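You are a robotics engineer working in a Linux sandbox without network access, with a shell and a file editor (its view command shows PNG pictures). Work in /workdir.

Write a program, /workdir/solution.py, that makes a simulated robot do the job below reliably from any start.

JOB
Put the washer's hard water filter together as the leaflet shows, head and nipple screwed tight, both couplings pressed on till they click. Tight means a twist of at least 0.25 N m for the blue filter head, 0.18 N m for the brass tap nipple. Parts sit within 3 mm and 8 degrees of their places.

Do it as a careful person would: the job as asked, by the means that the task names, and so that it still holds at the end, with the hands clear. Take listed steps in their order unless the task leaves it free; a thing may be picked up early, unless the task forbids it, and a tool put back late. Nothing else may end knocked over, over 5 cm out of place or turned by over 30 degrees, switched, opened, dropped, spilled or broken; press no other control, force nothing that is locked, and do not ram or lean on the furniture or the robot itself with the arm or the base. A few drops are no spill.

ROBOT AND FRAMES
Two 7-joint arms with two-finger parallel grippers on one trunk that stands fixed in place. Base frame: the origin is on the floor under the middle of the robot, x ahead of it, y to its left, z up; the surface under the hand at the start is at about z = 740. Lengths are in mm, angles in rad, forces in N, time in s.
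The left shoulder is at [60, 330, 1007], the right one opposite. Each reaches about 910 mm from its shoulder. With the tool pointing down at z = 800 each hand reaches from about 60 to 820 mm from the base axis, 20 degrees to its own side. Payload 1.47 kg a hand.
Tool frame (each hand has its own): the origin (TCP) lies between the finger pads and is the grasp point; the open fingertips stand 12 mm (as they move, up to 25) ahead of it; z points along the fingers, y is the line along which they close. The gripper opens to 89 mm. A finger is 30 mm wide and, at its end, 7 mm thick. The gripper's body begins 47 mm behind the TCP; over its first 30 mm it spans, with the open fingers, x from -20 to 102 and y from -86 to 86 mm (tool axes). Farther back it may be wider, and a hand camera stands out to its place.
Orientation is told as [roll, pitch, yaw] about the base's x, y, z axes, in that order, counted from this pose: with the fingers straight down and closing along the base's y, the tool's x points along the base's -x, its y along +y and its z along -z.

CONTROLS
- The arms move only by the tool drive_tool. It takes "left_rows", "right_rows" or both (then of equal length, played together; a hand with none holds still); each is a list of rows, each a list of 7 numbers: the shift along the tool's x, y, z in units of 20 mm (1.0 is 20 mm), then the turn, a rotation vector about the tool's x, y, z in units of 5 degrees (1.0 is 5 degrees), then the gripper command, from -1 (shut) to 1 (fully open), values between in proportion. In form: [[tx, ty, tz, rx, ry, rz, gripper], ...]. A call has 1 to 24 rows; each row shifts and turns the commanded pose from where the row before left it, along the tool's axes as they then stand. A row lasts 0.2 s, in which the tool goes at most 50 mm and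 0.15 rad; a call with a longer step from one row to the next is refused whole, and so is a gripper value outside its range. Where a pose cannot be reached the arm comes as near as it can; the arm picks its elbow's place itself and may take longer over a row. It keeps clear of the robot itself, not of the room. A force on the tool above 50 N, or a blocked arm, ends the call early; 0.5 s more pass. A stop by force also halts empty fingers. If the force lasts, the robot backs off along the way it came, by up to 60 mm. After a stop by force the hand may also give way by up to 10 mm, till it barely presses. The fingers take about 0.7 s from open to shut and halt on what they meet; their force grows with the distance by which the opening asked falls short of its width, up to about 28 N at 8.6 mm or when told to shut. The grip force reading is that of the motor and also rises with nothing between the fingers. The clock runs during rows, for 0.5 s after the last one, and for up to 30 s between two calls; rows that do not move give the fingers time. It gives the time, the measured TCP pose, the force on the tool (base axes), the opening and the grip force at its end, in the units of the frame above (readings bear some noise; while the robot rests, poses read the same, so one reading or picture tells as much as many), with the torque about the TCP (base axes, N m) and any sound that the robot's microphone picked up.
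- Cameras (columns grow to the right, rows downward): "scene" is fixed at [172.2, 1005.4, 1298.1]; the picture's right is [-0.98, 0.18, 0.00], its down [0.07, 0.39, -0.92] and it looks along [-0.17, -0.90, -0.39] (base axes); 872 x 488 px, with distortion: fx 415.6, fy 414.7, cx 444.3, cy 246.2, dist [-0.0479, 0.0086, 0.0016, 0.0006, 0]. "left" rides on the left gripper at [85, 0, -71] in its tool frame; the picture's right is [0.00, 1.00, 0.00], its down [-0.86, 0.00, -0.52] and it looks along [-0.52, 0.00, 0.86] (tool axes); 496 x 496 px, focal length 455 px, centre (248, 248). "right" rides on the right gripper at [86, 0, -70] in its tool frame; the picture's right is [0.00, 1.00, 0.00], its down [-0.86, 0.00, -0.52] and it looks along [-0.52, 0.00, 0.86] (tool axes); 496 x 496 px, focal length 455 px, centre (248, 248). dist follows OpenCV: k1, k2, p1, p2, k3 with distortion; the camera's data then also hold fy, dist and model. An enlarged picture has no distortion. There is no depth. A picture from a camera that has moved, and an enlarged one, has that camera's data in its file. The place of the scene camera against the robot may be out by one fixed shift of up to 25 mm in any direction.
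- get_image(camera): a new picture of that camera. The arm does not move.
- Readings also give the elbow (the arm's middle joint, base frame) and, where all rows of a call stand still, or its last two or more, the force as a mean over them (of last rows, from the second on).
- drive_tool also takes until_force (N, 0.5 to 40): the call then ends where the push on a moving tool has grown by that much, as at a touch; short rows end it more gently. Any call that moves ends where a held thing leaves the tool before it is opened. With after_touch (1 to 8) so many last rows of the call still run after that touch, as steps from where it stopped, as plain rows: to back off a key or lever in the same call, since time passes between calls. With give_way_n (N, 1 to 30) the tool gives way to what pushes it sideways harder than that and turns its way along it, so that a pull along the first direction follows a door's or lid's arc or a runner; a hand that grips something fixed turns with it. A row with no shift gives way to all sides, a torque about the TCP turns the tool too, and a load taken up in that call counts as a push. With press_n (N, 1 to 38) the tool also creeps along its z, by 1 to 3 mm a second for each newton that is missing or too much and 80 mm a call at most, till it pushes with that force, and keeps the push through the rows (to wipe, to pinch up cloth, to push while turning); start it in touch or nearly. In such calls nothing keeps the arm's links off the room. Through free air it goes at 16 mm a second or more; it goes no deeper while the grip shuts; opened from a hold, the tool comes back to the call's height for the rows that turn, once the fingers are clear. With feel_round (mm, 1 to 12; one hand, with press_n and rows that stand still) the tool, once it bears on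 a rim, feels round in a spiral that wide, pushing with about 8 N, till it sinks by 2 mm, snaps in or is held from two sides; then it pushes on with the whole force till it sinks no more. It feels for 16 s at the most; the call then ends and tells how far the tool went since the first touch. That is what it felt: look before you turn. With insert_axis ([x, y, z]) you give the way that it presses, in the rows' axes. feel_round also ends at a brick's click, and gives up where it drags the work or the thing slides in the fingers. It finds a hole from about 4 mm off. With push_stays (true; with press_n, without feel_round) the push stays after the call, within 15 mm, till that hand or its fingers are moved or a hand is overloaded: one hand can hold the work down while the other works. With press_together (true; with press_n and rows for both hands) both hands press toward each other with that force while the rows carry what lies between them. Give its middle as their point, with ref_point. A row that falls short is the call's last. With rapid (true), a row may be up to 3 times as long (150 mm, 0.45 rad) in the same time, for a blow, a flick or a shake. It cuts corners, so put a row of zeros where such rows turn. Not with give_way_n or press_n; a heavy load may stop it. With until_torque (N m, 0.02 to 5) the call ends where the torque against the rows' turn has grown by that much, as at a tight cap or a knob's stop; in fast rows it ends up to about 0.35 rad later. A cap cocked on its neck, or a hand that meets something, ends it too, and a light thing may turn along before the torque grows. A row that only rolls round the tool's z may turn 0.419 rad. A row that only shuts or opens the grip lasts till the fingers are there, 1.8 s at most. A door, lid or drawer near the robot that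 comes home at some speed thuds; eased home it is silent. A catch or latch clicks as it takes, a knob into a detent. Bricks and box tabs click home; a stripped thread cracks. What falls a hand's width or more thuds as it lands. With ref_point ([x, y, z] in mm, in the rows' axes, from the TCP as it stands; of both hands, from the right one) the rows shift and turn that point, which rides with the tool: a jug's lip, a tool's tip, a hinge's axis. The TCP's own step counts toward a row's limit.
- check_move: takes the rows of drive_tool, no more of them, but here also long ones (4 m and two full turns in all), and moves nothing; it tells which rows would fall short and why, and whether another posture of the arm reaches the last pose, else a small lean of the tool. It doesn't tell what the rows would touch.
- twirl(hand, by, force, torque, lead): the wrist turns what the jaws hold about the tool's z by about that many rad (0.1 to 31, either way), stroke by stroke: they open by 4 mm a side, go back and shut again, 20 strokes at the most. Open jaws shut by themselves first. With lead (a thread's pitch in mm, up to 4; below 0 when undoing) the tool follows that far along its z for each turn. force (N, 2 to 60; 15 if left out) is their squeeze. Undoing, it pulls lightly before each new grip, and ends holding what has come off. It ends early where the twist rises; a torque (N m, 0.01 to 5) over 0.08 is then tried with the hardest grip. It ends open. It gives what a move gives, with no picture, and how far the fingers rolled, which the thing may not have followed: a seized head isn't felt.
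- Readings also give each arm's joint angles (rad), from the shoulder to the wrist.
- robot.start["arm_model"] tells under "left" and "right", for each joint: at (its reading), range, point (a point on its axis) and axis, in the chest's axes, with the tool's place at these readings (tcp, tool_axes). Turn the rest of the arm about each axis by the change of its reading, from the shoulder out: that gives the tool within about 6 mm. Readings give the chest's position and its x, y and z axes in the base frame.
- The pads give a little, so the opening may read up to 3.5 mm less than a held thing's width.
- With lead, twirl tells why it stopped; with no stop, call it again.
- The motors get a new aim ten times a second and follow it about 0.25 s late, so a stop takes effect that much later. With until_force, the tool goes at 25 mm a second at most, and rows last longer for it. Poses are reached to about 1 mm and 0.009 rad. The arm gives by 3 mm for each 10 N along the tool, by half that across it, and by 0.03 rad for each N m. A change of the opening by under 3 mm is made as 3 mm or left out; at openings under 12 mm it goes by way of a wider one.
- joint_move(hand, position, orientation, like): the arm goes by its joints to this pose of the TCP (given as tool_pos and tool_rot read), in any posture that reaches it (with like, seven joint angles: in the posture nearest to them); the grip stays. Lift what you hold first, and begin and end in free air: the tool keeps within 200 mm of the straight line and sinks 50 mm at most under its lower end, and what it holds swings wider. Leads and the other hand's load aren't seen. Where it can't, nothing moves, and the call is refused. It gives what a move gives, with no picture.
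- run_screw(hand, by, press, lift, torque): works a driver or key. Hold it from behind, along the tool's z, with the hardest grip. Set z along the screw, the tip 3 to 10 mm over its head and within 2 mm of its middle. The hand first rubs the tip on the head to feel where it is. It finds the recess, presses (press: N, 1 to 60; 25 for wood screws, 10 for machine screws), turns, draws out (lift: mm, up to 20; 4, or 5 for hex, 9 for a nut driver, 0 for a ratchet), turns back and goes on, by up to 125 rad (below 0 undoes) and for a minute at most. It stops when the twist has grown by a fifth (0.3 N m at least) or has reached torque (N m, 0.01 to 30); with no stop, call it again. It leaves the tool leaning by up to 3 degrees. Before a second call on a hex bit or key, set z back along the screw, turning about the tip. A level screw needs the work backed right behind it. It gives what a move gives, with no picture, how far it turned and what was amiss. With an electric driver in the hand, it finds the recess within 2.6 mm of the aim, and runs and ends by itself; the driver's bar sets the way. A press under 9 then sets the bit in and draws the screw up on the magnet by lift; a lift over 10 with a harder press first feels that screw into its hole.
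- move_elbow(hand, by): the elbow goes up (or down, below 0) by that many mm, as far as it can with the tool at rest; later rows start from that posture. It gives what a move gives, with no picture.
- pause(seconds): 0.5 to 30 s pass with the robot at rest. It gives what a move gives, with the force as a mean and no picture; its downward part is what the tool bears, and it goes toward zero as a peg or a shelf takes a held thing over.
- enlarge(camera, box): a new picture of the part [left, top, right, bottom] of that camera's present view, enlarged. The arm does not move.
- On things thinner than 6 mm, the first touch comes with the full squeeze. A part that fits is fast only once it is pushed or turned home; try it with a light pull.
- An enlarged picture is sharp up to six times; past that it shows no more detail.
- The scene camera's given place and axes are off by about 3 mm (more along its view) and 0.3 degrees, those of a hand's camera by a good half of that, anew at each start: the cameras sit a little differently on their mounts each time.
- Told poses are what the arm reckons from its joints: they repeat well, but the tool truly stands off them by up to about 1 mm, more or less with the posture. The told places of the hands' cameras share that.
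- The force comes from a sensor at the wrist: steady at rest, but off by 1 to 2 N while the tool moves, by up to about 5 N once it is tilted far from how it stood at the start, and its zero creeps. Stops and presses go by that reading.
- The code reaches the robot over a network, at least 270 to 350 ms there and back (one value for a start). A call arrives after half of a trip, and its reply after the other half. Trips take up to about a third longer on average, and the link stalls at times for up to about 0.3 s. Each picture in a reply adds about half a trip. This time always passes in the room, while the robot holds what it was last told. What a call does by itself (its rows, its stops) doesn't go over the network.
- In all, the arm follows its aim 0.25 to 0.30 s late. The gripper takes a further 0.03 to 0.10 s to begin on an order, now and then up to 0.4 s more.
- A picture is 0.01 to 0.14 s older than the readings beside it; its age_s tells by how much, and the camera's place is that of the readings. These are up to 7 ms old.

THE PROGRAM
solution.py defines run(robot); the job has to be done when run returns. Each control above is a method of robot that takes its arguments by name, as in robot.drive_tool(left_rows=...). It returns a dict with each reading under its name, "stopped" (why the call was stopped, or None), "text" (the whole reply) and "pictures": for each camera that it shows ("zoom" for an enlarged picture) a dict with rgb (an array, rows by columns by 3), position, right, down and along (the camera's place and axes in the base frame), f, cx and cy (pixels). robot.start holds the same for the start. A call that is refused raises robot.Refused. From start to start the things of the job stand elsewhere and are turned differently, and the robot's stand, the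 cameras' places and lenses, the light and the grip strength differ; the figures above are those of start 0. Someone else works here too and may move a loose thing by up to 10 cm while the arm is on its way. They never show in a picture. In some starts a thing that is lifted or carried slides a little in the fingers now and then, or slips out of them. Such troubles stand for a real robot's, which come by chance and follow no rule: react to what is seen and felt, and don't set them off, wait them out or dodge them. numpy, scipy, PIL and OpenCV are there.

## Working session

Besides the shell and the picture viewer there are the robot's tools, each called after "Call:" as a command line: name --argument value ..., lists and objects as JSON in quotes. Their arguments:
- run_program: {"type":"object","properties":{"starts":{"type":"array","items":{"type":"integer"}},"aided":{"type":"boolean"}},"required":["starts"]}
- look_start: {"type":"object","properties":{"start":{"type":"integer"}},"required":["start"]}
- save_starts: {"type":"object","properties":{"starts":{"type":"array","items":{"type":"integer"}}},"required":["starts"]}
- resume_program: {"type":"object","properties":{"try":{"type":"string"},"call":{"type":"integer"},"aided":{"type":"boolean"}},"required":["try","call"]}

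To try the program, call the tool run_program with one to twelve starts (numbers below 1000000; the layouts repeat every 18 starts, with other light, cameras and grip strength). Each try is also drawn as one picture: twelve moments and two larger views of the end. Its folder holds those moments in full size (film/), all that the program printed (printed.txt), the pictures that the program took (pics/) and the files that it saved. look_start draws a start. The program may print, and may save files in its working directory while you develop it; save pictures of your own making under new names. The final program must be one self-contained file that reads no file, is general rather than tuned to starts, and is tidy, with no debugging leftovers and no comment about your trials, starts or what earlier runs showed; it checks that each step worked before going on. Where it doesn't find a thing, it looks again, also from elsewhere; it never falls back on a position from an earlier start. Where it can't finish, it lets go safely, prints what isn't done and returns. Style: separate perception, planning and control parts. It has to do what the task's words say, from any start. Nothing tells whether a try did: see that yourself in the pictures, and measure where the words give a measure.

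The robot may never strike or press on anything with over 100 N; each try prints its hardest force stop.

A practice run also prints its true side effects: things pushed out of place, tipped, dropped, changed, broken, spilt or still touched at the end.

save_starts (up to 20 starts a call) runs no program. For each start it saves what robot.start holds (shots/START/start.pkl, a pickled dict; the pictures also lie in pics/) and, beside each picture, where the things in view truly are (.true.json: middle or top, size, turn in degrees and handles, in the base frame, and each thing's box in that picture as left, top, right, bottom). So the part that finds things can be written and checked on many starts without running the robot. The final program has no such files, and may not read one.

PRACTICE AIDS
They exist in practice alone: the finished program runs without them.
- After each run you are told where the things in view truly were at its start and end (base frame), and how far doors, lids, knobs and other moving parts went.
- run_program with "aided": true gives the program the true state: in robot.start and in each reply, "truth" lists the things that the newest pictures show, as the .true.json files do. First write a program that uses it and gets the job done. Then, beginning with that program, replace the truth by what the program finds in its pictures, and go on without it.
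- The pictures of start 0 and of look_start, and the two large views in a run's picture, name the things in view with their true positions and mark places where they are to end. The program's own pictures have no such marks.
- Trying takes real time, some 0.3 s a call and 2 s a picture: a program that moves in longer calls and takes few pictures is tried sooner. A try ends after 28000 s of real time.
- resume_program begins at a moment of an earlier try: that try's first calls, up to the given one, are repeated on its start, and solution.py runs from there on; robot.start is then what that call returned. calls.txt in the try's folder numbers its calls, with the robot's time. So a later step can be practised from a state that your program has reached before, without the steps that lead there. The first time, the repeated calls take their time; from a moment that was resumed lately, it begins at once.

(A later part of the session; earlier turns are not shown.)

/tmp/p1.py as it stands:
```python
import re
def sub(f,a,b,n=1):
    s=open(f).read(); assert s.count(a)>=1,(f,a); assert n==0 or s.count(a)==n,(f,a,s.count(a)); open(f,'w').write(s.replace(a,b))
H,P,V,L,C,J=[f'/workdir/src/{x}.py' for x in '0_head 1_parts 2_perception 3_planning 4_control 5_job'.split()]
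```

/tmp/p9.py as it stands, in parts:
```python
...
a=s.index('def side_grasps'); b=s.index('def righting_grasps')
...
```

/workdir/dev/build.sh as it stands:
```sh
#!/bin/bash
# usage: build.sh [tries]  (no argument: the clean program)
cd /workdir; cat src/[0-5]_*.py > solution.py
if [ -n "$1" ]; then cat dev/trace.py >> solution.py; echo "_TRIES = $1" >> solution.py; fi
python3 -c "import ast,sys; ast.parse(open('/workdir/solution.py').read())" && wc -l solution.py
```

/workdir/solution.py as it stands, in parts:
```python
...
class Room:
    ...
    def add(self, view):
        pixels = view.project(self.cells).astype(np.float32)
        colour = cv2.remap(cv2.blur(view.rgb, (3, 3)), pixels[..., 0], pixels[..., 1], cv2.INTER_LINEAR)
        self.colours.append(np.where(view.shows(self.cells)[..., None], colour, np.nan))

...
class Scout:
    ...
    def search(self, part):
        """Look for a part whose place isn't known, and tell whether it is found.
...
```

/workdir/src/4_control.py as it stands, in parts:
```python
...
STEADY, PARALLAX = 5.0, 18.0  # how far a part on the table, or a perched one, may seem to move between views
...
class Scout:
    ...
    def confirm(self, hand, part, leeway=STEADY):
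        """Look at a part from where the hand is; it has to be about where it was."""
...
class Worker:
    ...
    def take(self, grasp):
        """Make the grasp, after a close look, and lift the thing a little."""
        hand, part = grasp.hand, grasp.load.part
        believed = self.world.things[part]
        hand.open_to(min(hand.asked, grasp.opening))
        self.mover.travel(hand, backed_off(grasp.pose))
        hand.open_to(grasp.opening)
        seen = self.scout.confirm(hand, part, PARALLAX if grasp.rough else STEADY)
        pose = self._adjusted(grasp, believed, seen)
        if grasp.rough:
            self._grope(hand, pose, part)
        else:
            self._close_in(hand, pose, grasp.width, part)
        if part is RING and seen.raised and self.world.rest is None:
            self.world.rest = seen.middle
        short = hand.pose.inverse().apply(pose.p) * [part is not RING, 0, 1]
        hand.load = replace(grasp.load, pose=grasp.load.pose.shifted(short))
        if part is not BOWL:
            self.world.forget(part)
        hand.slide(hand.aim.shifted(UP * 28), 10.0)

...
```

Call:
run_program --starts '[0,1,3,4,5,6,7,9,11,13,15,17]' --aided true

```text
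start 0: the program ran to its end; ended at 1056 s after 454 calls; force stops 0; side effects: none; picture: runs/062_start0/film.png
truly, at the start (base frame, mm): clear filter bowl middle [519.0, -184.0, 791.0], turned 158.0 degrees; steel strainer middle [378.0, -144.0, 746.0], turned 96.0 degrees; white pleated cartridge middle [436.0, -304.0, 758.0], turned -18.0 degrees; green divider middle [726.0, 39.0, 746.0], turned 151.0 degrees; orange descaler cartridge middle [394.0, 40.0, 753.0], turned -152.0 degrees; black sealing ring middle [543.0, -73.0, 755.0], turned -83.0 degrees; red screen washer middle [549.0, -495.0, 747.0], turned 160.0 degrees; blue filter head middle [634.0, -202.0, 755.0], turned -14.0 degrees; brass tap nipple middle [356.0, -380.0, 754.0], turned 145.0 degrees; yellow hose coupling middle [373.0, -299.0, 752.0], turned -140.0 degrees; grey hose coupling middle [439.0, -394.0, 752.0], turned -134.0 degrees; wooden ring rest middle [543.0, -73.0, 746.0], turned -83.0 degrees; white guide roller middle [590.0, 320.0, 748.0], turned -90.0 degrees
truly, at the end (base frame, mm): clear filter bowl middle [525.0, 79.0, 791.0], turned 75.0 degrees; steel strainer middle [378.0, -144.0, 746.0], turned 96.0 degrees; white pleated cartridge middle [436.0, -304.0, 758.0], turned -18.0 degrees; green divider middle [726.0, 39.0, 746.0], turned 151.0 degrees; orange descaler cartridge middle [394.0, 40.0, 753.0], turned -152.0 degrees; black sealing ring middle [543.0, -73.0, 755.0], turned -83.0 degrees; red screen washer middle [876.0, -44.0, 747.0], turned 141.0 degrees; blue filter head middle [634.0, -202.0, 755.0], turned -14.0 degrees; brass tap nipple middle [356.0, -380.0, 754.0], turned 145.0 degrees; yellow hose coupling middle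 [373.0, -299.0, 752.0], turned -140.0 degrees; grey hose coupling middle [439.0, -394.0, 752.0], turned -134.0 degrees; wooden ring rest middle [543.0, -73.0, 746.0], turned -83.0 degrees; white guide roller middle [590.0, 320.0, 748.0], turned -90.0 degrees; white guide roller middle [590.0, 370.0, 748.0], turned -90.0 degrees; black spacer middle [645.0, 365.0, 749.0], turned -90.0 degrees; wing nut middle [702.0, 335.0, 750.0], turned -75.0 degrees
DROP screen washer call 60
  GOT IT
DROP screen washer call 105
Trying again: the screen washer is nowhere to be seen.
Trying again: the screen washer is nowhere to be seen.
Trying again: the screen washer is nowhere to be seen.
Trying again: the screen washer is nowhere to be seen.
Trying again: the screen washer is nowhere to be seen.
Trying again: the screen washer is nowhere to be seen.
Trying again: the screen washer is nowhere to be seen.
  FAILED too many tries

start 1: the program ran to its end; ended at 462 s after 267 calls; force stops 0; side effects: none; picture: runs/062_start1/film.png
truly, at the start (base frame, mm): clear filter bowl middle [410.0, -29.0, 791.0], turned 119.0 degrees; steel strainer middle [657.0, -140.0, 746.0], turned -144.0 degrees; white pleated cartridge middle [466.0, 210.0, 758.0], turned -83.0 degrees; green divider middle [405.0, -309.0, 746.0], turned -61.0 degrees; orange descaler cartridge middle [448.0, 105.0, 753.0], turned 14.0 degrees; black sealing ring middle [554.0, 54.0, 755.0], turned -90.0 degrees; red screen washer middle [561.0, -92.0, 747.0], turned -81.0 degrees; blue filter head middle [521.0, -156.0, 755.0], turned -173.0 degrees; brass tap nipple middle [390.0, -167.0, 754.0], turned -122.0 degrees; yellow hose coupling middle [489.0, -326.0, 752.0], turned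 -106.0 degrees; grey hose coupling middle [615.0, -241.0, 752.0], turned -144.0 degrees; wooden ring rest middle [554.0, 54.0, 746.0], turned -90.0 degrees
truly, at the end (base frame, mm): clear filter bowl middle [366.0, 140.0, 791.0], turned 75.0 degrees; steel strainer middle [657.0, -140.0, 746.0], turned -144.0 degrees; white pleated cartridge middle [466.0, 210.0, 758.0], turned -83.0 degrees; orange descaler cartridge middle [448.0, 105.0, 753.0], turned 14.0 degrees; black sealing ring middle [554.0, 54.0, 755.0], turned -90.0 degrees; red screen washer middle [460.0, -40.0, 747.0], turned -3.0 degrees; blue filter head middle [521.0, -156.0, 755.0], turned -173.0 degrees; brass tap nipple middle [390.0, -167.0, 754.0], turned -122.0 degrees; yellow hose coupling middle [489.0, -326.0, 752.0], turned -106.0 degrees; grey hose coupling middle [615.0, -241.0, 752.0], turned -144.0 degrees; wooden ring rest middle [554.0, 54.0, 746.0], turned -90.0 degrees; leaflet middle [835.0, -89.0, 873.0], turned -93.0 degrees
DROP screen washer call 59
  GOT IT
DROP screen washer call 78
Trying again: no way to handle the screen washer.
Trying again: no way to handle the screen washer.
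Trying again: no clear way for the left hand.
While clearing up: no clear way for the left hand.
Trying again: no clear way for the left hand.
While clearing up: no clear way for the left hand.
  GOT IT
DROP screen washer call 153
Trying again: no way to handle the screen washer.
Trying again: no way to handle the screen washer.
  GOT IT

start 3: the program ran to its end; ended at 370 s after 181 calls; force stops 0; side effects: none; picture: runs/062_start3/film.png
truly, at the start (base frame, mm): clear filter bowl middle [427.0, -190.0, 791.0], turned 178.0 degrees; steel strainer middle [597.0, -159.0, 746.0], turned -6.0 degrees; white pleated cartridge middle [421.0, 139.0, 758.0], turned 92.0 degrees; green divider middle [458.0, 62.0, 746.0], turned -132.0 degrees; orange descaler cartridge middle [541.0, 236.0, 753.0], turned -10.0 degrees; black sealing ring middle [571.0, 31.0, 755.0], turned -74.0 degrees; red screen washer middle [475.0, -271.0, 747.0], turned -19.0 degrees; blue filter head middle [404.0, -81.0, 755.0], turned -97.0 degrees; brass tap nipple middle [616.0, -211.0, 754.0], turned 177.0 degrees; yellow hose coupling middle [438.0, -383.0, 752.0], turned 170.0 degrees; grey hose coupling middle [586.0, -359.0, 752.0], turned -152.0 degrees; wooden ring rest middle [571.0, 31.0, 746.0], turned -74.0 degrees; leaflet middle [825.0, -19.0, 873.0], turned -70.0 degrees
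truly, at the end (base frame, mm): clear filter bowl middle [365.0, 39.0, 791.0], turned 75.0 degrees; steel strainer middle [597.0, -159.0, 746.0], turned -6.0 degrees; white pleated cartridge middle [421.0, 139.0, 758.0], turned 92.0 degrees; green divider middle [458.0, 62.0, 746.0], turned -132.0 degrees; orange descaler cartridge middle [541.0, 236.0, 753.0], turned -10.0 degrees; black sealing ring middle [571.0, 31.0, 755.0], turned -74.0 degrees; red screen washer middle [520.0, -80.0, 747.0], turned -106.0 degrees; blue filter head middle [404.0, -81.0, 755.0], turned -97.0 degrees; brass tap nipple middle [616.0, -211.0, 754.0], turned 177.0 degrees; yellow hose coupling middle [438.0, -383.0, 752.0], turned 170.0 degrees; grey hose coupling middle [586.0, -359.0, 752.0], turned -152.0 degrees; wooden ring rest middle [571.0, 31.0, 746.0], turned -74.0 degrees; leaflet middle [825.0, -19.0, 873.0], turned -70.0 degrees
Trying again: the filter bowl has slipped.
DROP screen washer call 71
  GOT IT
DROP screen washer call 101
  GOT IT
DROP screen washer call 135
  GOT IT

start 4: the program ran to its end; ended at 363 s after 179 calls; force stops 0; side effects: none; picture: runs/062_start4/film.png
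truly, at the start (base frame, mm): clear filter bowl middle [603.0, -294.0, 791.0], turned -89.0 degrees; steel strainer middle [609.0, -168.0, 746.0], turned 10.0 degrees; white pleated cartridge middle [487.0, -291.0, 758.0], turned -59.0 degrees; green divider middle [670.0, -219.0, 746.0], turned -1.0 degrees; orange descaler cartridge middle [504.0, -207.0, 753.0], turned 176.0 degrees; black sealing ring middle [652.0, -2.0, 755.0], turned -69.0 degrees; red screen washer middle [693.0, -492.0, 747.0], turned 164.0 degrees; blue filter head middle [510.0, -437.0, 755.0], turned 42.0 degrees; brass tap nipple middle [755.0, -292.0, 754.0], turned -52.0 degrees; yellow hose coupling middle [476.0, -42.0, 752.0], turned 95.0 degrees; grey hose coupling middle [517.0, -141.0, 752.0], turned -164.0 degrees; wooden ring rest middle [652.0, -2.0, 746.0], turned -69.0 degrees
truly, at the end (base frame, mm): clear filter bowl middle [525.0, 80.0, 791.0], turned 76.0 degrees; white pleated cartridge middle [487.0, -291.0, 758.0], turned -59.0 degrees; green divider middle [670.0, -219.0, 746.0], turned -1.0 degrees; orange descaler cartridge middle [504.0, -207.0, 753.0], turned 176.0 degrees; black sealing ring middle [652.0, -2.0, 755.0], turned -69.0 degrees; red screen washer middle [661.0, 181.0, 747.0], turned 44.0 degrees; blue filter head middle [510.0, -437.0, 755.0], turned 42.0 degrees; brass tap nipple middle [755.0, -292.0, 754.0], turned -52.0 degrees; yellow hose coupling middle [476.0, -41.0, 752.0], turned 94.0 degrees; grey hose coupling middle [517.0, -141.0, 752.0], turned -164.0 degrees; white guide roller middle [740.0, 320.0, 748.0], turned -90.0 degrees; wooden ring rest middle [652.0, -2.0, 746.0], turned -69.0 degrees; white guide roller middle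 [740.0, 370.0, 748.0], turned -90.0 degrees; black spacer middle [795.0, 365.0, 749.0], turned -90.0 degrees; wing nut middle [852.0, 335.0, 750.0], turned -75.0 degrees; white guide roller middle [740.0, 420.0, 748.0], turned -90.0 degrees
DROP screen washer call 68
  GOT IT
DROP screen washer call 97
  GOT IT
DROP screen washer call 114
  GOT IT

start 5: the program ran to its end; ended at 454 s after 227 calls; force stops 0; side effects: none; picture: runs/062_start5/film.png
truly, at the start (base frame, mm): clear filter bowl middle [700.0, -211.0, 791.0], turned -115.0 degrees; steel strainer middle [650.0, 156.0, 746.0], turned -124.0 degrees; white pleated cartridge middle [703.0, 90.0, 758.0], turned 7.0 degrees; green divider middle [539.0, -118.0, 746.0], turned -80.0 degrees; orange descaler cartridge middle [646.0, 245.0, 753.0], turned -144.0 degrees; black sealing ring middle [754.0, -6.0, 755.0], turned -72.0 degrees; red screen washer middle [563.0, -384.0, 747.0], turned 87.0 degrees; blue filter head middle [615.0, -41.0, 755.0], turned 134.0 degrees; brass tap nipple middle [500.0, -218.0, 754.0], turned 157.0 degrees; yellow hose coupling middle [605.0, -133.0, 752.0], turned -81.0 degrees; grey hose coupling middle [603.0, -428.0, 752.0], turned -145.0 degrees
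truly, at the end (base frame, mm): clear filter bowl middle [511.0, -41.0, 791.0], turned 59.0 degrees; steel strainer middle [650.0, 156.0, 746.0], turned -124.0 degrees; white pleated cartridge middle [703.0, 90.0, 758.0], turned 7.0 degrees; green divider middle [539.0, -118.0, 746.0], turned -80.0 degrees; orange descaler cartridge middle [646.0, 245.0, 753.0], turned -144.0 degrees; black sealing ring middle [754.0, -6.0, 755.0], turned -72.0 degrees; red screen washer middle [600.0, -280.0, 747.0], turned 53.0 degrees; blue filter head middle [615.0, -41.0, 755.0], turned 134.0 degrees; brass tap nipple middle [500.0, -218.0, 754.0], turned 157.0 degrees; yellow hose coupling middle [605.0, -133.0, 752.0], turned -81.0 degrees; wooden ring rest middle [754.0, -6.0, 746.0], turned -72.0 degrees; leaflet middle [937.0, -21.0, 873.0], turned -83.0 degrees
Trying again: the filter bowl is not where it was.
DROP screen washer call 81
  GOT IT
DROP screen washer call 126
  GOT IT
DROP screen washer call 145
Trying again: no way to handle the screen washer.
Trying again: no way to handle the screen washer.
  GOT IT

start 6: the program ran to its end; ended at 475 s after 224 calls; force stops 0; side effects: none; picture: runs/062_start6/film.png
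truly, at the start (base frame, mm): clear filter bowl middle [630.0, -109.0, 791.0], turned -92.0 degrees; steel strainer middle [452.0, -100.0, 746.0], turned 119.0 degrees; white pleated cartridge middle [676.0, -233.0, 758.0], turned -46.0 degrees; green divider middle [581.0, 12.0, 746.0], turned -169.0 degrees; orange descaler cartridge middle [466.0, -175.0, 753.0], turned -162.0 degrees; black sealing ring middle [700.0, 13.0, 755.0], turned -91.0 degrees; red screen washer middle [508.0, -76.0, 747.0], turned -164.0 degrees; blue filter head middle [661.0, -382.0, 755.0], turned -74.0 degrees; brass tap nipple middle [543.0, -197.0, 754.0], turned -12.0 degrees; yellow hose coupling middle [708.0, -163.0, 752.0], turned 178.0 degrees; grey hose coupling middle [454.0, -358.0, 752.0], turned 86.0 degrees; wooden ring rest middle [700.0, 13.0, 746.0], turned -91.0 degrees
truly, at the end (base frame, mm): clear filter bowl middle [485.0, 81.0, 791.0], turned 75.0 degrees; steel strainer middle [452.0, -100.0, 746.0], turned 119.0 degrees; green divider middle [581.0, 12.0, 746.0], turned -169.0 degrees; red screen washer middle [621.0, 180.0, 747.0], turned -3.0 degrees; grey hose coupling middle [454.0, -358.0, 752.0], turned 86.0 degrees; wooden ring rest middle [700.0, 13.0, 746.0], turned -91.0 degrees; white guide roller middle [690.0, 370.0, 748.0], turned -90.0 degrees; white guide roller middle [690.0, 420.0, 748.0], turned -90.0 degrees; black spacer middle [745.0, 415.0, 749.0], turned -90.0 degrees; wing nut middle [802.0, 385.0, 750.0], turned -75.0 degrees; white guide roller middle [690.0, 470.0, 748.0], turned -90.0 degrees; black spacer middle [745.0, 470.0, 749.0], turned -90.0 degrees; wing nut middle [802.0, 460.0, 750.0], turned -90.0 degrees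; orange fibre washer middle [880.0, 428.0, 756.0], turned -90.0 degrees
Trying again: the filter bowl has slipped.
DROP screen washer call 76
Trying again: the screen washer is not where it was.
  GOT IT
DROP screen washer call 153
  GOT IT
DROP screen washer call 181
  GOT IT

start 7: the program ran to its end; ended at 445 s after 228 calls; force stops 0; side effects: none; picture: runs/062_start7/film.png
truly, at the start (base frame, mm): clear filter bowl middle [551.0, -101.0, 791.0], turned 41.0 degrees; steel strainer middle [428.0, -184.0, 746.0], turned 60.0 degrees; white pleated cartridge middle [589.0, 191.0, 758.0], turned -177.0 degrees; green divider middle [382.0, 59.0, 746.0], turned -66.0 degrees; orange descaler cartridge middle [669.0, -173.0, 753.0], turned 135.0 degrees; black sealing ring middle [717.0, 7.0, 755.0], turned -120.0 degrees; red screen washer middle [373.0, -126.0, 747.0], turned 120.0 degrees; blue filter head middle [537.0, 30.0, 755.0], turned 124.0 degrees; brass tap nipple middle [748.0, -89.0, 754.0], turned 107.0 degrees; yellow hose coupling middle [558.0, -245.0, 752.0], turned 148.0 degrees; grey hose coupling middle [549.0, -403.0, 752.0], turned 104.0 degrees
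truly, at the end (base frame, mm): clear filter bowl middle [466.0, 140.0, 791.0], turned 75.0 degrees; steel strainer middle [428.0, -184.0, 746.0], turned 60.0 degrees; white pleated cartridge middle [589.0, 191.0, 758.0], turned -177.0 degrees; green divider middle [382.0, 59.0, 746.0], turned -66.0 degrees; black sealing ring middle [717.0, 7.0, 755.0], turned -120.0 degrees; red screen washer middle [500.0, -100.0, 747.0], turned 81.0 degrees; blue filter head middle [537.0, 30.0, 755.0], turned 124.0 degrees; yellow hose coupling middle [558.0, -245.0, 752.0], turned 148.0 degrees; grey hose coupling middle [549.0, -403.0, 752.0], turned 104.0 degrees; wooden ring rest middle [717.0, 7.0, 746.0], turned -120.0 degrees; leaflet middle [895.0, -121.0, 873.0], turned -86.0 degrees
DROP screen washer call 77
  GOT IT
DROP screen washer call 132
  GOT IT
DROP screen washer call 162
Trying again: no way to handle the screen washer.
Trying again: no way to handle the screen washer.
  GOT IT

start 9: the program ran to its end; ended at 360 s after 180 calls; force stops 0; side effects: none; picture: runs/062_start9/film.png
truly, at the start (base frame, mm): clear filter bowl middle [473.0, -362.0, 791.0], turned 57.0 degrees; steel strainer middle [448.0, 104.0, 746.0], turned 106.0 degrees; white pleated cartridge middle [400.0, -25.0, 758.0], turned 108.0 degrees; green divider middle [521.0, -232.0, 746.0], turned -121.0 degrees; orange descaler cartridge middle [585.0, 201.0, 753.0], turned -41.0 degrees; black sealing ring middle [607.0, 67.0, 755.0], turned -74.0 degrees; red screen washer middle [454.0, 16.0, 747.0], turned -67.0 degrees; blue filter head middle [615.0, -146.0, 755.0], turned 11.0 degrees; brass tap nipple middle [543.0, -75.0, 754.0], turned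 125.0 degrees; yellow hose coupling middle [407.0, -156.0, 752.0], turned 172.0 degrees; grey hose coupling middle [527.0, -170.0, 752.0], turned -109.0 degrees; wooden ring rest middle [607.0, 67.0, 746.0], turned -74.0 degrees
truly, at the end (base frame, mm): clear filter bowl middle [384.0, 200.0, 791.0], turned 75.0 degrees; steel strainer middle [448.0, 104.0, 746.0], turned 106.0 degrees; white pleated cartridge middle [400.0, -25.0, 758.0], turned 108.0 degrees; green divider middle [521.0, -232.0, 746.0], turned -121.0 degrees; orange descaler cartridge middle [585.0, 201.0, 753.0], turned -41.0 degrees; black sealing ring middle [607.0, 67.0, 755.0], turned -74.0 degrees; red screen washer middle [481.0, 20.0, 747.0], turned 102.0 degrees; blue filter head middle [615.0, -146.0, 755.0], turned 11.0 degrees; yellow hose coupling middle [407.0, -156.0, 752.0], turned 172.0 degrees; grey hose coupling middle [527.0, -170.0, 752.0], turned -109.0 degrees; wooden ring rest middle [607.0, 67.0, 746.0], turned -74.0 degrees; leaflet middle [792.0, 27.0, 873.0], turned -90.0 degrees; white guide roller middle [590.0, 420.0, 748.0], turned -90.0 degrees
DROP screen washer call 60
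  GOT IT
DROP screen washer call 92
  GOT IT
DROP screen washer call 143
  GOT IT

start 11: the program ran to its end; ended at 438 s after 214 calls; force stops 0; side effects: none; picture: runs/062_start11/film.png
truly, at the start (base frame, mm): clear filter bowl middle [349.0, -226.0, 791.0], turned 73.0 degrees; steel strainer middle [267.0, -239.0, 746.0], turned -102.0 degrees; white pleated cartridge middle [553.0, -189.0, 758.0], turned 146.0 degrees; green divider middle [369.0, -92.0, 746.0], turned -137.0 degrees; orange descaler cartridge middle [469.0, -84.0, 753.0], turned -89.0 degrees; black sealing ring middle [569.0, -9.0, 755.0], turned -90.0 degrees; blue filter head middle [555.0, -413.0, 755.0], turned -121.0 degrees; brass tap nipple middle [412.0, -336.0, 754.0], turned 72.0 degrees; yellow hose coupling middle [436.0, -194.0, 752.0], turned 163.0 degrees; grey hose coupling middle [282.0, -346.0, 752.0], turned 144.0 degrees; wooden ring rest middle [569.0, -9.0, 746.0], turned -90.0 degrees; leaflet middle [755.0, -161.0, 873.0], turned -90.0 degrees
truly, at the end (base frame, mm): clear filter bowl middle [444.0, 58.0, 791.0], turned 75.0 degrees; steel strainer middle [267.0, -239.0, 746.0], turned -102.0 degrees; white pleated cartridge middle [553.0, -189.0, 758.0], turned 146.0 degrees; green divider middle [369.0, -92.0, 746.0], turned -137.0 degrees; orange descaler cartridge middle [620.0, 139.0, 753.0], turned -88.0 degrees; black sealing ring middle [569.0, -9.0, 755.0], turned -90.0 degrees; red screen washer middle [520.0, 180.0, 747.0], turned -10.0 degrees; blue filter head middle [555.0, -413.0, 755.0], turned -121.0 degrees; brass tap nipple middle [412.0, -336.0, 754.0], turned 72.0 degrees; yellow hose coupling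 middle [436.0, -194.0, 752.0], turned 163.0 degrees; grey hose coupling middle [282.0, -346.0, 752.0], turned 144.0 degrees; white guide roller middle [540.0, 370.0, 748.0], turned -90.0 degrees; wooden ring rest middle [569.0, -9.0, 746.0], turned -90.0 degrees; wing nut middle [652.0, 385.0, 750.0], turned -75.0 degrees; white guide roller middle [540.0, 420.0, 748.0], turned -90.0 degrees; black spacer middle [595.0, 415.0, 749.0], turned -90.0 degrees
DROP screen washer call 58
Trying again: no way to handle the screen washer.
Trying again: no way to handle the screen washer.
  GOT IT
DROP screen washer call 107
  GOT IT
DROP screen washer call 179
  GOT IT

start 13: the program ran to its end; ended at 346 s after 183 calls; force stops 0; side effects: none; picture: runs/062_start13/film.png
truly, at the start (base frame, mm): clear filter bowl middle [562.0, -154.0, 791.0], turned 52.0 degrees; steel strainer middle [626.0, 74.0, 746.0], turned 143.0 degrees; white pleated cartridge middle [524.0, 90.0, 758.0], turned -138.0 degrees; green divider middle [354.0, 16.0, 746.0], turned 86.0 degrees; orange descaler cartridge middle [349.0, -229.0, 753.0], turned 37.0 degrees; black sealing ring middle [554.0, -28.0, 755.0], turned -115.0 degrees; red screen washer middle [564.0, -266.0, 747.0], turned 65.0 degrees; blue filter head middle [396.0, -52.0, 755.0], turned -176.0 degrees; brass tap nipple middle [480.0, -402.0, 754.0], turned 15.0 degrees; yellow hose coupling middle [685.0, -410.0, 752.0], turned 24.0 degrees; grey hose coupling middle [580.0, -359.0, 752.0], turned -119.0 degrees; wooden ring rest middle [554.0, -28.0, 746.0], turned -115.0 degrees; leaflet middle [797.0, -148.0, 873.0], turned -87.0 degrees; white guide roller middle [590.0, 370.0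, 748.0], turned -90.0 degrees
truly, at the end (base frame, mm): clear filter bowl middle [467.0, -140.0, 791.0], turned 75.0 degrees; steel strainer middle [626.0, 74.0, 746.0], turned 143.0 degrees; white pleated cartridge middle [524.0, 90.0, 758.0], turned -138.0 degrees; green divider middle [354.0, 16.0, 746.0], turned 86.0 degrees; orange descaler cartridge middle [349.0, -229.0, 753.0], turned 37.0 degrees; red screen washer middle [441.0, 160.0, 747.0], turned 7.0 degrees; blue filter head middle [396.0, -52.0, 755.0], turned -176.0 degrees; yellow hose coupling middle [685.0, -410.0, 752.0], turned 24.0 degrees; grey hose coupling middle [580.0, -359.0, 752.0], turned -119.0 degrees; wooden ring rest middle [554.0, -28.0, 746.0], turned -115.0 degrees; white guide roller middle [590.0, 370.0, 748.0], turned -90.0 degrees; white guide roller middle [590.0, 420.0, 748.0], turned -90.0 degrees; black spacer middle [645.0, 415.0, 749.0], turned -90.0 degrees; white guide roller middle [590.0, 470.0, 748.0], turned -90.0 degrees; wing nut middle [702.0, 385.0, 750.0], turned -75.0 degrees; black spacer middle [645.0, 470.0, 749.0], turned -90.0 degrees
DROP screen washer call 67
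  GOT IT
DROP screen washer call 107
  GOT IT
DROP screen washer call 127
Trying again: the fingers missed the screen washer.
Trying again: the fingers missed the screen washer.
  GOT IT

start 15: the program ran to its end; ended at 408 s after 199 calls; force stops 0; side effects: none; picture: runs/062_start15/film.png
truly, at the start (base frame, mm): clear filter bowl middle [563.0, -153.0, 791.0], turned 83.0 degrees; steel strainer middle [388.0, -145.0, 746.0], turned 91.0 degrees; white pleated cartridge middle [531.0, 224.0, 758.0], turned 39.0 degrees; green divider middle [407.0, -210.0, 746.0], turned -133.0 degrees; orange descaler cartridge middle [652.0, -81.0, 753.0], turned -39.0 degrees; black sealing ring middle [646.0, 10.0, 755.0], turned -61.0 degrees; red screen washer middle [510.0, -366.0, 747.0], turned 88.0 degrees; blue filter head middle [425.0, -47.0, 755.0], turned -168.0 degrees; brass tap nipple middle [640.0, -240.0, 754.0], turned -24.0 degrees; yellow hose coupling middle [506.0, -305.0, 752.0], turned -113.0 degrees; grey hose coupling middle [645.0, -316.0, 752.0], turned -40.0 degrees; wooden ring rest middle [646.0, 10.0, 746.0], turned -61.0 degrees
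truly, at the end (base frame, mm): clear filter bowl middle [526.0, -81.0, 791.0], turned 72.0 degrees; steel strainer middle [388.0, -145.0, 746.0], turned 91.0 degrees; white pleated cartridge middle [531.0, 224.0, 758.0], turned 39.0 degrees; green divider middle [407.0, -210.0, 746.0], turned -133.0 degrees; orange descaler cartridge middle [652.0, -81.0, 753.0], turned -39.0 degrees; black sealing ring middle [646.0, 10.0, 755.0], turned -61.0 degrees; red screen washer middle [501.0, 100.0, 747.0], turned -162.0 degrees; blue filter head middle [425.0, -47.0, 755.0], turned -168.0 degrees; brass tap nipple middle [640.0, -240.0, 754.0], turned -24.0 degrees; yellow hose coupling middle [506.0, -305.0, 752.0], turned -113.0 degrees; wooden ring rest middle [646.0, 10.0, 746.0], turned -61.0 degrees; white guide roller middle [640.0, 420.0, 748.0], turned -90.0 degrees; leaflet middle [864.0, -77.0, 873.0], turned -93.0 degrees; white guide roller middle [640.0, 470.0, 748.0], turned -90.0 degrees; black spacer middle [695.0, 465.0, 749.0], turned -90.0 degrees; wing nut middle [752.0, 435.0, 750.0], turned -75.0 degrees
DROP screen washer call 60
  GOT IT
DROP screen washer call 77
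  GOT IT
DROP screen washer call 94
Trying again: no way to handle the screen washer.
Trying again: no way to handle the screen washer.
  GOT IT

start 17: the program ran to its end; ended at 283 s after 128 calls; force stops 0; side effects: none; picture: runs/062_start17/film.png
truly, at the start (base frame, mm): clear filter bowl middle [402.0, -53.0, 791.0], turned -22.0 degrees; steel strainer middle [407.0, -204.0, 746.0], turned -70.0 degrees; white pleated cartridge middle [397.0, 179.0, 758.0], turned 128.0 degrees; green divider middle [495.0, 106.0, 746.0], turned 16.0 degrees; orange descaler cartridge middle [634.0, -99.0, 753.0], turned -28.0 degrees; black sealing ring middle [583.0, 34.0, 755.0], turned -98.0 degrees; red screen washer middle [604.0, -272.0, 747.0], turned -65.0 degrees; blue filter head middle [527.0, -403.0, 755.0], turned 49.0 degrees; brass tap nipple middle [476.0, -263.0, 754.0], turned -26.0 degrees; yellow hose coupling middle [557.0, -186.0, 752.0], turned 151.0 degrees; grey hose coupling middle [556.0, -114.0, 752.0], turned -76.0 degrees; wooden ring rest middle [583.0, 34.0, 746.0], turned -98.0 degrees
truly, at the end (base frame, mm): clear filter bowl middle [346.0, 100.0, 791.0], turned 75.0 degrees; steel strainer middle [407.0, -204.0, 746.0], turned -70.0 degrees; white pleated cartridge middle [397.0, 179.0, 758.0], turned 128.0 degrees; green divider middle [495.0, 106.0, 746.0], turned 16.0 degrees; orange descaler cartridge middle [634.0, -99.0, 753.0], turned -28.0 degrees; black sealing ring middle [583.0, 34.0, 755.0], turned -98.0 degrees; red screen washer middle [529.0, -86.0, 747.0], turned -28.0 degrees; brass tap nipple middle [476.0, -263.0, 754.0], turned -26.0 degrees; yellow hose coupling middle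 [557.0, -186.0, 752.0], turned 151.0 degrees; grey hose coupling middle [556.0, -114.0, 752.0], turned -76.0 degrees; leaflet middle [780.0, -45.0, 873.0], turned -88.0 degrees; wooden ring rest middle [583.0, 34.0, 746.0], turned -98.0 degrees
DROP screen washer call 59
Trying again: the screen washer is not where it was.
Trying again: the screen washer is not where it was.
Trying again: the screen washer is not where it was.
Trying again: the screen washer is not where it was.
Trying again: the screen washer is not where it was.
Trying again: no way to shift the grey coupling.
Trying again: the screen washer is not where it was.
  FAILED too many tries
```

```bash
cd /workdir; awk '/DROPPED/{n=NR} {a[NR]=$0} END{for(i=n;i<=NR;i++)print a[i]}' runs/062_start17/log.txt | grep -E "washer" | cut -c1-175 | head -12; echo; grep -n -B12 -A16 -m1 "no clear way" runs/062_start1/log.txt | cut -c1-175
```

```text
  61  136.1 DROPPED screen washer
  65  142.8   identify p27 screen washer m0.78 at [527.7 -87.6 747.2] tilt 111.9 h-49 moved [-0.3 -0.7 -0. ] err [-1.3 -1.6  0.2] true tilt 116
  65  142.8 TAKE right screen washer cost 9.3
  68  152.7   recheck p28 screen washer m0.25 at [520.6 -77.5 747.2] tilt 115.1 h-119 moved [-7.1 10.2  0. ] err [-8.4  8.5  0.2] true tilt 116
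  68  152.7 TROUBLE Trouble the screen washer is not where it was
  74  164.7   identify p30 screen washer m0.81 at [526.9 -87.6 747.2] tilt 114.7 h-56 moved [-0.6 -0.4  0. ] err [-2.1 -1.6  0.2] true tilt 116
  74  164.7 TAKE right screen washer cost 10.6
  77  174.2   recheck p31 screen washer m0.13 at [522.6 -81.2 747.4] tilt 157.4 h-60 moved [-4.3  6.4  0.2] err [-6.4  4.8  0.4] true tilt 116
  77  174.2 TROUBLE Trouble the screen washer is not where it was
  79  179.6 MAKE_ROOM screen washer
  83  186.0   identify p33 screen washer m0.79 at [527.8 -87.5 747.2] tilt 112.0 h-49 moved [-0.2 -0.7 -0. ] err [-1.2 -1.5  0.2] true tilt 116
  94  209.0 TAKE right screen washer cost 9.5

137- 123  265.5 REFUSED joint_move left [ 407.6 -277.   985. ] [  0.   40.  169.6] [ 1.2  0.5  0.   1.4 -0.8  0.9  1.4] it found no way there; nothing moved
138- 123  265.5 REFUSED joint_move left [ 407.6 -277.   985. ] [  0.   40.  169.6] [ 1.2  0.5  0.   1.4 -0.8  0.9  1.4] it found no way there; nothing moved
139- 123  265.5 REFUSED joint_move left [ 407.6 -277.   985. ] [  0.   40.  169.6] [ 1.2  0.5  0.   1.4 -0.8  0.9  1.4] it found no way there; nothing moved
140- 123  265.5 REFUSED joint_move left [ 407.6 -277.   985. ] [  0.   40.  169.6] [ 1.2  0.5  0.   1.4 -0.8  0.9  1.4] it found no way there; nothing moved
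141- 123  265.5 REFUSED joint_move left [ 407.6 -277.   985. ] [  0.   40.  169.6] [ 1.2  0.5  0.   1.4 -0.8  0.9  1.4] it found no way there; nothing moved
142- 123  265.5 REFUSED joint_move left [ 407.6 -277.   985. ] [  0.   40.  169.6] [ 1.2  0.5  0.   1.4 -0.8  0.9  1.4] it found no way there; nothing moved
143- 123  265.5 REFUSED joint_move left [ 407.6 -277.   985. ] [  0.   40.  169.6] [ 1.2  0.5  0.   1.4 -0.8  0.9  1.4] it found no way there; nothing moved
144- 123  265.5 REFUSED joint_move left [ 407.6 -277.   985. ] [  0.   40.  169.6] [ 1.2  0.5  0.   1.4 -0.8  0.9  1.4] it found no way there; nothing moved
145- 123  265.5 REFUSED joint_move left [ 407.6 -277.   985. ] [  0.   40.  169.6] [ 1.2  0.5  0.   1.4 -0.8  0.9  1.4] it found no way there; nothing moved
146- 123  265.5 REFUSED joint_move left [ 407.6 -277.   985. ] [  0.   40.  169.6] [ 1.2  0.5  0.   1.4 -0.8  0.9  1.4] it found no way there; nothing moved
147- 123  265.5 REFUSED joint_move left [ 407.6 -277.   985. ] [  0.   40.  169.6] [ 1.2  0.5  0.   1.4 -0.8  0.9  1.4] it found no way there; nothing moved
148- 123  265.5 REFUSED joint_move left [ 407.6 -277.   985. ] [  0.   40.  169.6] [ 1.2  0.5  0.   1.4 -0.8  0.9  1.4] it found no way there; nothing moved
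149: 123  265.5 TROUBLE NoWay no clear way for the left hand
150- 123  265.5 MAKE_SAFE
151- 124  273.1     L rows6 g9 f15 [372.1, -270.2, 841.6] h-10 l40 F [0.1, 0.3, 0.2] T [-0.02, 0.03, -0.04] o 18.8 
152- 124  273.1 SET_DOWN left screen washer@[580.  180.  747.3] t114 h60
153- 124  273.1 REFUSED joint_move left [ 372.1 -270.2 1050. ] [  0.   40.  169.5] [ 1.3  0.4  0.   1.4 -0.7  1.   1.4] it found no way there; nothing moved
154- 124  273.1 REFUSED joint_move left [ 372.1 -270.2 1050. ] [  0.   40.  169.5] [ 1.3  0.4  0.   1.4 -0.7  1.   1.4] it found no way there; nothing moved
155- 124  273.1 REFUSED joint_move left [ 372.1 -270.2 1050. ] [  0.   40.  169.5] [ 1.3  0.4  0.   1.4 -0.7  1.   1.4] it found no way there; nothing moved
156- 124  273.1 REFUSED joint_move left [ 372.1 -270.2 1050. ] [  0.   40.  169.5] [ 1.3  0.4  0.   1.4 -0.7  1.   1.4] it found no way there; nothing moved
157- 124  273.1 REFUSED joint_move left [ 372.1 -270.2 1050. ] [  0.   40.  169.5] [ 1.3  0.4  0.   1.4 -0.7  1.   1.4] it found no way there; nothing moved
158- 124  273.1 REFUSED joint_move left [ 372.1 -270.2 1050. ] [  0.   40.  169.5] [ 1.3  0.4  0.   1.4 -0.7  1.   1.4] it found no way there; nothing moved
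159- 124  273.1 REFUSED joint_move left [ 372.1 -270.2 1050. ] [  0.   40.  169.5] [ 1.3  0.4  0.   1.4 -0.7  1.   1.4] it found no way there; nothing moved
160- 124  273.1 REFUSED joint_move left [ 372.1 -270.2 1050. ] [  0.   40.  169.5] [ 1.3  0.4  0.   1.4 -0.7  1.   1.4] it found no way there; nothing moved
161- 124  273.1 REFUSED joint_move left [ 372.1 -270.2 1050. ] [  0.   40.  169.5] [ 1.3  0.4  0.   1.4 -0.7  1.   1.4] it found no way there; nothing moved
162- 124  273.1 REFUSED joint_move left [ 372.1 -270.2 1050. ] [  0.   40.  169.5] [ 1.3  0.4  0.   1.4 -0.7  1.   1.4] it found no way there; nothing moved
163- 124  273.1 REFUSED joint_move left [ 372.1 -270.2 1050. ] [  0.   40.  169.5] [ 1.3  0.4  0.   1.4 -0.7  1.   1.4] it found no way there; nothing moved
164- 124  273.1 REFUSED joint_move left [ 372.1 -270.2 1050. ] [  0.   40.  169.5] [ 1.3  0.4  0.   1.4 -0.7  1.   1.4] it found no way there; nothing moved
165- 124  273.1 REFUSED joint_move left [ 372.1 -270.2 1050. ] [  0.   40.  169.5] [ 1.3  0.4  0.   1.4 -0.7  1.   1.4] it found no way there; nothing moved
```

```bash
cd /workdir; grep -v REFUSED runs/062_start1/log.txt | sed -n '/^ 11[3-9] /,/^ 13[0-4] /p' | cut -c1-170 | head -40; python3 dev/show.py 062_start17 27 28 31 -s 330 -c 3 -n
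```

```text
 113  249.3     L joint [437.3, -40.4, 968.1] h-105 l0 dq0.06 F [0.3, 0.0, 0.3] T [0.0, 0.04, 0.0] o 88.7 
 114  249.3   fit_landmark p41 rod m0.88 at [438.6 -39.  840.3] tilt 0.0 h74 moved [ 0.1  0.2 -0. ] err [-1.8  1.2  0. ] true tilt 0 yaw 74.0
 114  249.3 CALIBRATED 0.13 [-1.2 -0.3 -0.9] [ 0.6 -1.8 -0.6]
 114  249.3 TAKE left screen washer cost 20.0
 115  251.3     L rows1 g38 [437.4, -40.4, 967.8] h-105 l0 F [0.1, 0.0, 0.1] T [-0.01, 0.01, 0.0] o 37.7 
 116  255.6     L joint [328.7, -202.9, 985.3] h-11 l40 dq0.03 F [0.2, 0.2, 0.0] T [-0.03, 0.01, -0.02] o 37.7 
 117  257.1     L joint [359.7, -266.6, 829.1] h-11 l40 dq0.02 F [-0.1, -0.1, 0.5] T [0.0, 0.04, 0.0] o 37.7 
 118  257.1   recheck p42 screen washer m0.77 at [ 407.7 -277.2  747.2] tilt 114.0 h170 moved [ 0.  -2.8 -0. ] err [-1.3 -0.2  0.2] true tilt 116
 119  258.8     L rows1 g38 [369.7, -270.7, 818.5] h-10 l40 F [-0.2, 0.1, 0.0] T [-0.01, -0.03, 0.0] o 37.7 
 120  262.6     L rows10 g38 f5 [407.7, -276.8, 771.6] h-10 l40 F [-0.1, 0.3, 0.1] T [-0.03, -0.01, -0.02] o 37.7 
 121  264.1     L rows1 g9 [407.6, -276.8, 771.8] h-10 l40 F [-0.1, 0.3, 0.0] T [-0.03, -0.01, -0.02] o 18.8 
 122  265.5     L rows3 g9 [407.6, -277.0, 799.4] h-10 l40 F [0.1, 0.3, -0.3] T [-0.03, -0.02, -0.03] o 18.8 
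 123  265.5   fit_in_hand p43 screen washer m0.62 at [ 407.3 -276.5  775.1] tilt 114.6 h170 moved [ 0.8 -0.2  0. ] err [-1.7  0.5  0.1] true tilt 116
 123  265.5 SET_DOWN left screen washer@[580.  180.  751.7] t39 h-120 
 123  265.5 TROUBLE NoWay no clear way for the left hand
 123  265.5 MAKE_SAFE
 124  273.1     L rows6 g9 f15 [372.1, -270.2, 841.6] h-10 l40 F [0.1, 0.3, 0.2] T [-0.02, 0.03, -0.04] o 18.8 
 124  273.1 SET_DOWN left screen washer@[580.  180.  747.3] t114 h60
 124  273.1 TROUBLE NoWay no clear way for the left hand
 124  273.1 SET_DOWN left screen washer@[580.  180.  747.3] t114 h-90
 124  273.1 TROUBLE NoWay no clear way for the left hand
 124  273.1 MAKE_SAFE
 125  286.1     L rows6 g9 f15 [337.4, -264.2, 883.9] h-10 l40 F [0.1, 0.3, 0.3] T [-0.03, 0.04, -0.04] o 18.8 
 125  286.1 SET_DOWN left screen washer@[660.  180.  747.3] t114 h90
 126  292.3     L joint [318.3, -223.0, 984.0] h-10 l40 dq0.06 F [0.3, 0.2, 0.4] T [-0.02, 0.07, -0.02] o 18.8 
 126  292.3 TROUBLE NoWay no clear way for the left hand
 126  292.3 SET_DOWN left screen washer@[660.  180.  747.3] t114 h-120
 127  295.5     L joint [604.7, 190.6, 925.7] h60 l40 dq0.00 F [0.2, 0.0, 0.2] T [-0.01, 0.02, 0.02] o 18.8 
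 128  297.7     L joint [660.1, 179.7, 800.1] h60 l40 dq0.04 F [0.0, -0.2, 0.3] T [0.0, 0.0, 0.02] o 18.8 
 129  301.1     L rows13 g9 f3.5 [659.1, 179.0, 771.8] h60 l40 F [0.1, 0.1, 0.4] T [-0.01, 0.0, 0.0] o 18.8 stopped in row 12 
 130  302.3     L rows1 g37 [659.1, 179.0, 771.7] h60 l40 F [0.1, 0.1, 0.1] T [-0.02, 0.0, 0.01] o 36.5 
```

View /tmp/a.png

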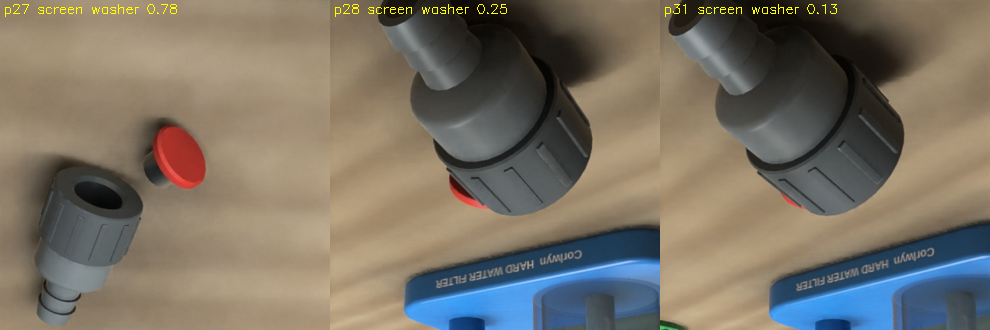

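```bash
cd /workdir; python3 - <<'E'
exec(open('/tmp/p1.py').read())
sub(C,'''        seen = self.scout.confirm(hand, part, PARALLAX if grasp.rough else STEADY)
''','''        try:
            seen = self.scout.confirm(hand, part, PARALLAX if grasp.rough else STEADY)
        except Trouble:
            self.planner.dead_ends.append((hand, grasp.pose))  # something may hide the part from here
            raise
''')
E
awk 'length>120{print FILENAME": "FNR}' src/*.py; time python3 dev/fake.py "range(18)" 1 2>&1 | tail -40
```

```text
Traceback (most recent call last):
  File "/workdir/dev/fake.py", line 75, in <module>
    if all(n in truth(l) for n in TN): dry(l,int(sys.argv[2]) if len(sys.argv)>2 else 0,jitter=float(sys.argv[3]) if len(sys.argv)>3 else 0)
                                       ~~~^^^^^^^^^^^^^^^^^^^^^^^^^^^^^^^^^^^^^^^^^^^^^^^^^^^^^^^^^^^^^^^^^^^^^^^^^^^^^^^^^^^^^^^^^^^^^^^^^^
  File "/workdir/dev/fake.py", line 69, in dry
    with contextlib.redirect_stdout(o): job.run()
                                        ~~~~~~~^^
  File "/workdir/src/5_job.py", line 164, in run
    self.persist(self.fit, step)
    ~~~~~~~~~~~~^^^^^^^^^^^^^^^^
  File "/workdir/src/5_job.py", line 27, in persist
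    return action(*arguments)
  File "/workdir/src/5_job.py", line 151, in fit
    self.station_bowl()
    ~~~~~~~~~~~~~~~~~^^
  File "/workdir/src/5_job.py", line 50, in station_bowl
    self.worker.move(*move)
    ~~~~~~~~~~~~~~~~^^^^^^^
  File "/workdir/src/4_control.py", line 472, in move
    self.take(grasp)
    ~~~~~~~~~^^^^^^^
  File "/workdir/dev/fake.py", line 64, in take
    t=W.things[g.load.part]; notes.append(f"{g.load.part.name.split()[0][:4] if g.load.part not in(HEAD,BOWL) else g.load.part.name[7:]}:{g.hand.side[0]}{angle_between(-g.pose.z,UP)/DEG:.0f}/{g.cost:.0f}"); tk(g)
                                                                                                                                                                                                               ~~^^^
  File "/workdir/src/4_control.py", line 438, in take
    seen = self.scout.confirm(hand, part, PARALLAX if grasp.rough else STEADY)
TypeError: dry.<locals>.<lambda>() takes 2 positional arguments but 3 were given
real	0m1.048s
user	0m1.164s
sys	0m0.082s
```

```bash
cd /workdir; grep -n "confirm" dev/fake.py | cut -c1-200; sed -i -E 's/(confirm *= *lambda h, *p)/\1,*a/' dev/fake.py; time python3 dev/fake.py "range(18)" 1 2>&1 | cut -c1-260 | tail -40
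```

```text
54:    job.scout.confirm=lambda h,p:W.things[p]
0 OK  7s jm91 st[520.  60.]75 bowl:r0/5 stee:l0/0 whit:r0/4 gree:l6/6 oran:r0/1 seal:l0/0 head:r0/0 scre:r0/1 tap:r35/4 tap:r0/2 yell:r35/4 yell:r0/2 grey:r45/15 grey:r0/4 grey:l12/12 
1 OK  7s jm83 st[420. -40.]75 bowl:l0/3 stee:r0/0 whit:l0/2 gree:r6/5 oran:r0/0 seal:l0/0 head:l0/1 scre:r0/0 tap:r50/4 tap:r0/3 yell:r30/7 yell:r0/2 grey:l60/13 grey:r12/11 
2 OK  11s jm87 st[440. 120.]75 bowl:r0/5 stee:r0/1 whit:r0/1 gree:r0/1 oran:l0/0 seal:l0/0 head:r0/0 scre:l0/0 tap:r20/3 tap:r55/2 tap:l0/0 yell:r35/4 yell:r0/2 grey:l30/6 grey:l12/13 
3 OK  6s jm84 st[360.  20.]75 bowl:r0/8 stee:r0/2 whit:r0/0 gree:r0/1 oran:l0/1 seal:l0/0 head:l0/2 scre:r0/3 tap:r25/4 tap:r0/1 yell:r25/7 yell:r0/1 grey:r50/13 grey:r12/11 
4 OK  11s jm82 st[540.  60.]75 bowl:r0/7 stee:r0/0 whit:r0/2 gree:r0/0 oran:r0/2 seal:r0/0 head:r0/3 scre:r0/0 tap:r10/3 tap:r55/2 tap:r0/0 yell:l0/3 yell:l30/4 yell:l0/0 grey:l30/5 grey:l12/11 
5 OK  12s jm89 st[520.  20.]75 bowl:r0/7 stee:l0/0 whit:l0/2 gree:l0/1 oran:l0/0 seal:r10/8 head:r0/1 scre:r0/3 tap:r30/3 tap:r0/0 yell:r10/3 yell:r30/3 yell:r0/0 grey:r20/12 grey:r50/3 grey:r12/14 
6 OK  8s jm87 st[480.  40.]75 bowl:r0/5 stee:l0/1 whit:r0/0 gree:l0/1 oran:l0/0 seal:l0/3 head:r0/0 scre:l0/1 tap:r35/3 tap:r0/1 yell:r0/3 yell:r30/3 yell:r0/0 grey:r45/16 grey:r12/13 
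7 OK  14s jm96 st[440. -60.]75 bowl:r0/5 stee:l0/1 whit:l0/0 gree:r0/1 oran:r0/0 seal:l0/4 head:r0/0 scre:l0/4 tap:r20/5 tap:r55/3 tap:r0/0 yell:r30/4 yell:r0/1 grey:r30/4 grey:r55/3 grey:r12/11 
8 OK  14s jm91 st[ 500. -120.]75 bowl:l0/5 stee:r0/0 whit:r0/0 gree:r0/2 oran:r0/0 seal:l0/0 head:r0/0 scre:r0/2 tap:r10/5 tap:r55/2 tap:r0/0 yell:r10/3 yell:r55/4 yell:r0/0 grey:r10/5 grey:r35/4 grey:r12/11 
9 OK  8s jm82 st[380. 180.]75 bowl:r0/8 stee:r0/2 whit:l0/1 gree:r0/3 oran:l0/0 seal:l0/0 head:r0/0 scre:r0/1 tap:r30/4 tap:l0/0 yell:l30/5 yell:l0/0 grey:l50/5 grey:l12/13 
10 OK  10s jm95 st[ 440. -140.]75 bowl:l0/9 stee:r0/0 whit:l0/1 gree:l0/2 oran:l0/0 seal:r0/0 head:r0/0 scre:r0/0 tap:r25/4 tap:r0/0 yell:r30/5 yell:r0/0 grey:r26/13 grey:r30/3 grey:r12/11 
11 OK  11s jm80 st[420.  40.]75 bowl:r0/7 stee:r18/11 whit:r0/1 gree:l0/1 oran:l0/0 seal:l0/0 head:r0/2 scre:r12/7 tap:r45/5 tap:r0/3 yell:r35/4 yell:l0/0 grey:r35/4 grey:r12/11 
12 OK  11s jm85 st[440. 140.]75 bowl:r0/6 stee:l0/0 whit:r0/0 gree:l0/1 oran:r0/1 seal:l0/0 head:r0/3 scre:r6/5 tap:r10/10 tap:r55/3 tap:r0/1 yell:r30/4 yell:r0/1 grey:l30/5 grey:l12/12 
13 OK  10s jm87 st[400. 120.]75 bowl:r0/5 stee:l0/0 whit:r0/0 gree:r0/3 oran:r12/6 seal:l0/0 head:l0/1 scre:r0/1 tap:r10/4 tap:r55/2 tap:l0/1 yell:r10/6 yell:r35/4 yell:r0/1 grey:r50/12 grey:r12/15 
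14 OK  12s jm85 st[440.  80.]75 bowl:l0/4 stee:r0/4 whit:l0/2 gree:l0/1 oran:l0/0 seal:l0/0 head:r0/0 scre:r0/1 tap:r25/9 tap:l0/0 yell:r35/4 yell:r0/2 grey:l30/15 grey:l12/13 
15 OK  9s jm87 st[440.  80.]75 bowl:r0/4 stee:l0/1 whit:l0/1 gree:l0/2 oran:r0/0 seal:l0/0 head:l0/1 scre:r0/3 tap:r25/8 tap:r0/1 yell:r35/4 yell:r0/2 grey:r10/4 grey:r50/4 grey:l12/13 
16 OK  9s jm89 st[360. 180.]75 bowl:r0/7 stee:l0/3 whit:r0/1 gree:l0/2 oran:l0/0 seal:r0/0 head:l0/1 scre:r12/6 tap:r22/10 tap:r55/2 tap:r0/1 yell:r35/4 yell:r0/3 grey:l55/6 grey:l18/14 
17 OK  11s jm86 st[440. -40.]75 bowl:l0/3 stee:l0/2 whit:r0/0 gree:r0/0 oran:r0/1 seal:l0/0 head:r6/5 scre:r0/1 tap:r35/4 tap:r0/3 yell:r30/9 yell:r0/1 grey:r10/5 grey:r30/3 grey:r12/11 
real	3m3.021s
user	3m2.891s
sys	0m0.224s
```

```bash
cd /workdir; dev/build.sh; python3 - <<'E'
import ast,re,collections
s=open('/workdir/solution.py').read(); t=ast.parse(s)
names=set()
for n in ast.walk(t):
    if isinstance(n,(ast.FunctionDef,ast.ClassDef)): names.add(n.name)
    elif isinstance(n,ast.Name) and isinstance(n.ctx,ast.Store): names.add(n.id)
    elif isinstance(n,ast.Attribute) and isinstance(n.ctx,ast.Store): names.add(n.attr)
    elif isinstance(n,ast.alias): names.add(n.asname or n.name)
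    elif isinstance(n,ast.arg): names.add(n.arg)
w=collections.Counter(re.findall(r'\w+',s))
print('once:',[n for n in names if w[n]<2])
# unused locals/args
for f in ast.walk(t):
    if isinstance(f,ast.FunctionDef):
        st={n.id for n in ast.walk(f) if isinstance(n,ast.Name) and isinstance(n.ctx,ast.Store)}|{a.arg for a in f.args.args}
        ld={n.id for n in ast.walk(f) if isinstance(n,ast.Name) and isinstance(n.ctx,ast.Load)}
        u=st-ld-{'_','self'}
        if u: print(f.name,u)
print([l for l in s.split('\n') if re.search(r'#.*\b(trial|start \d|run \d|earlier|debug|TODO)',l)])
E
cp solution.py bak/solution_clean_d.py; rm -rf bak/src_063; cp -r src bak/src_063; dev/build.sh 12
```

```text
2531 solution.py
once: ['__matmul__']
[]
2666 solution.py
```

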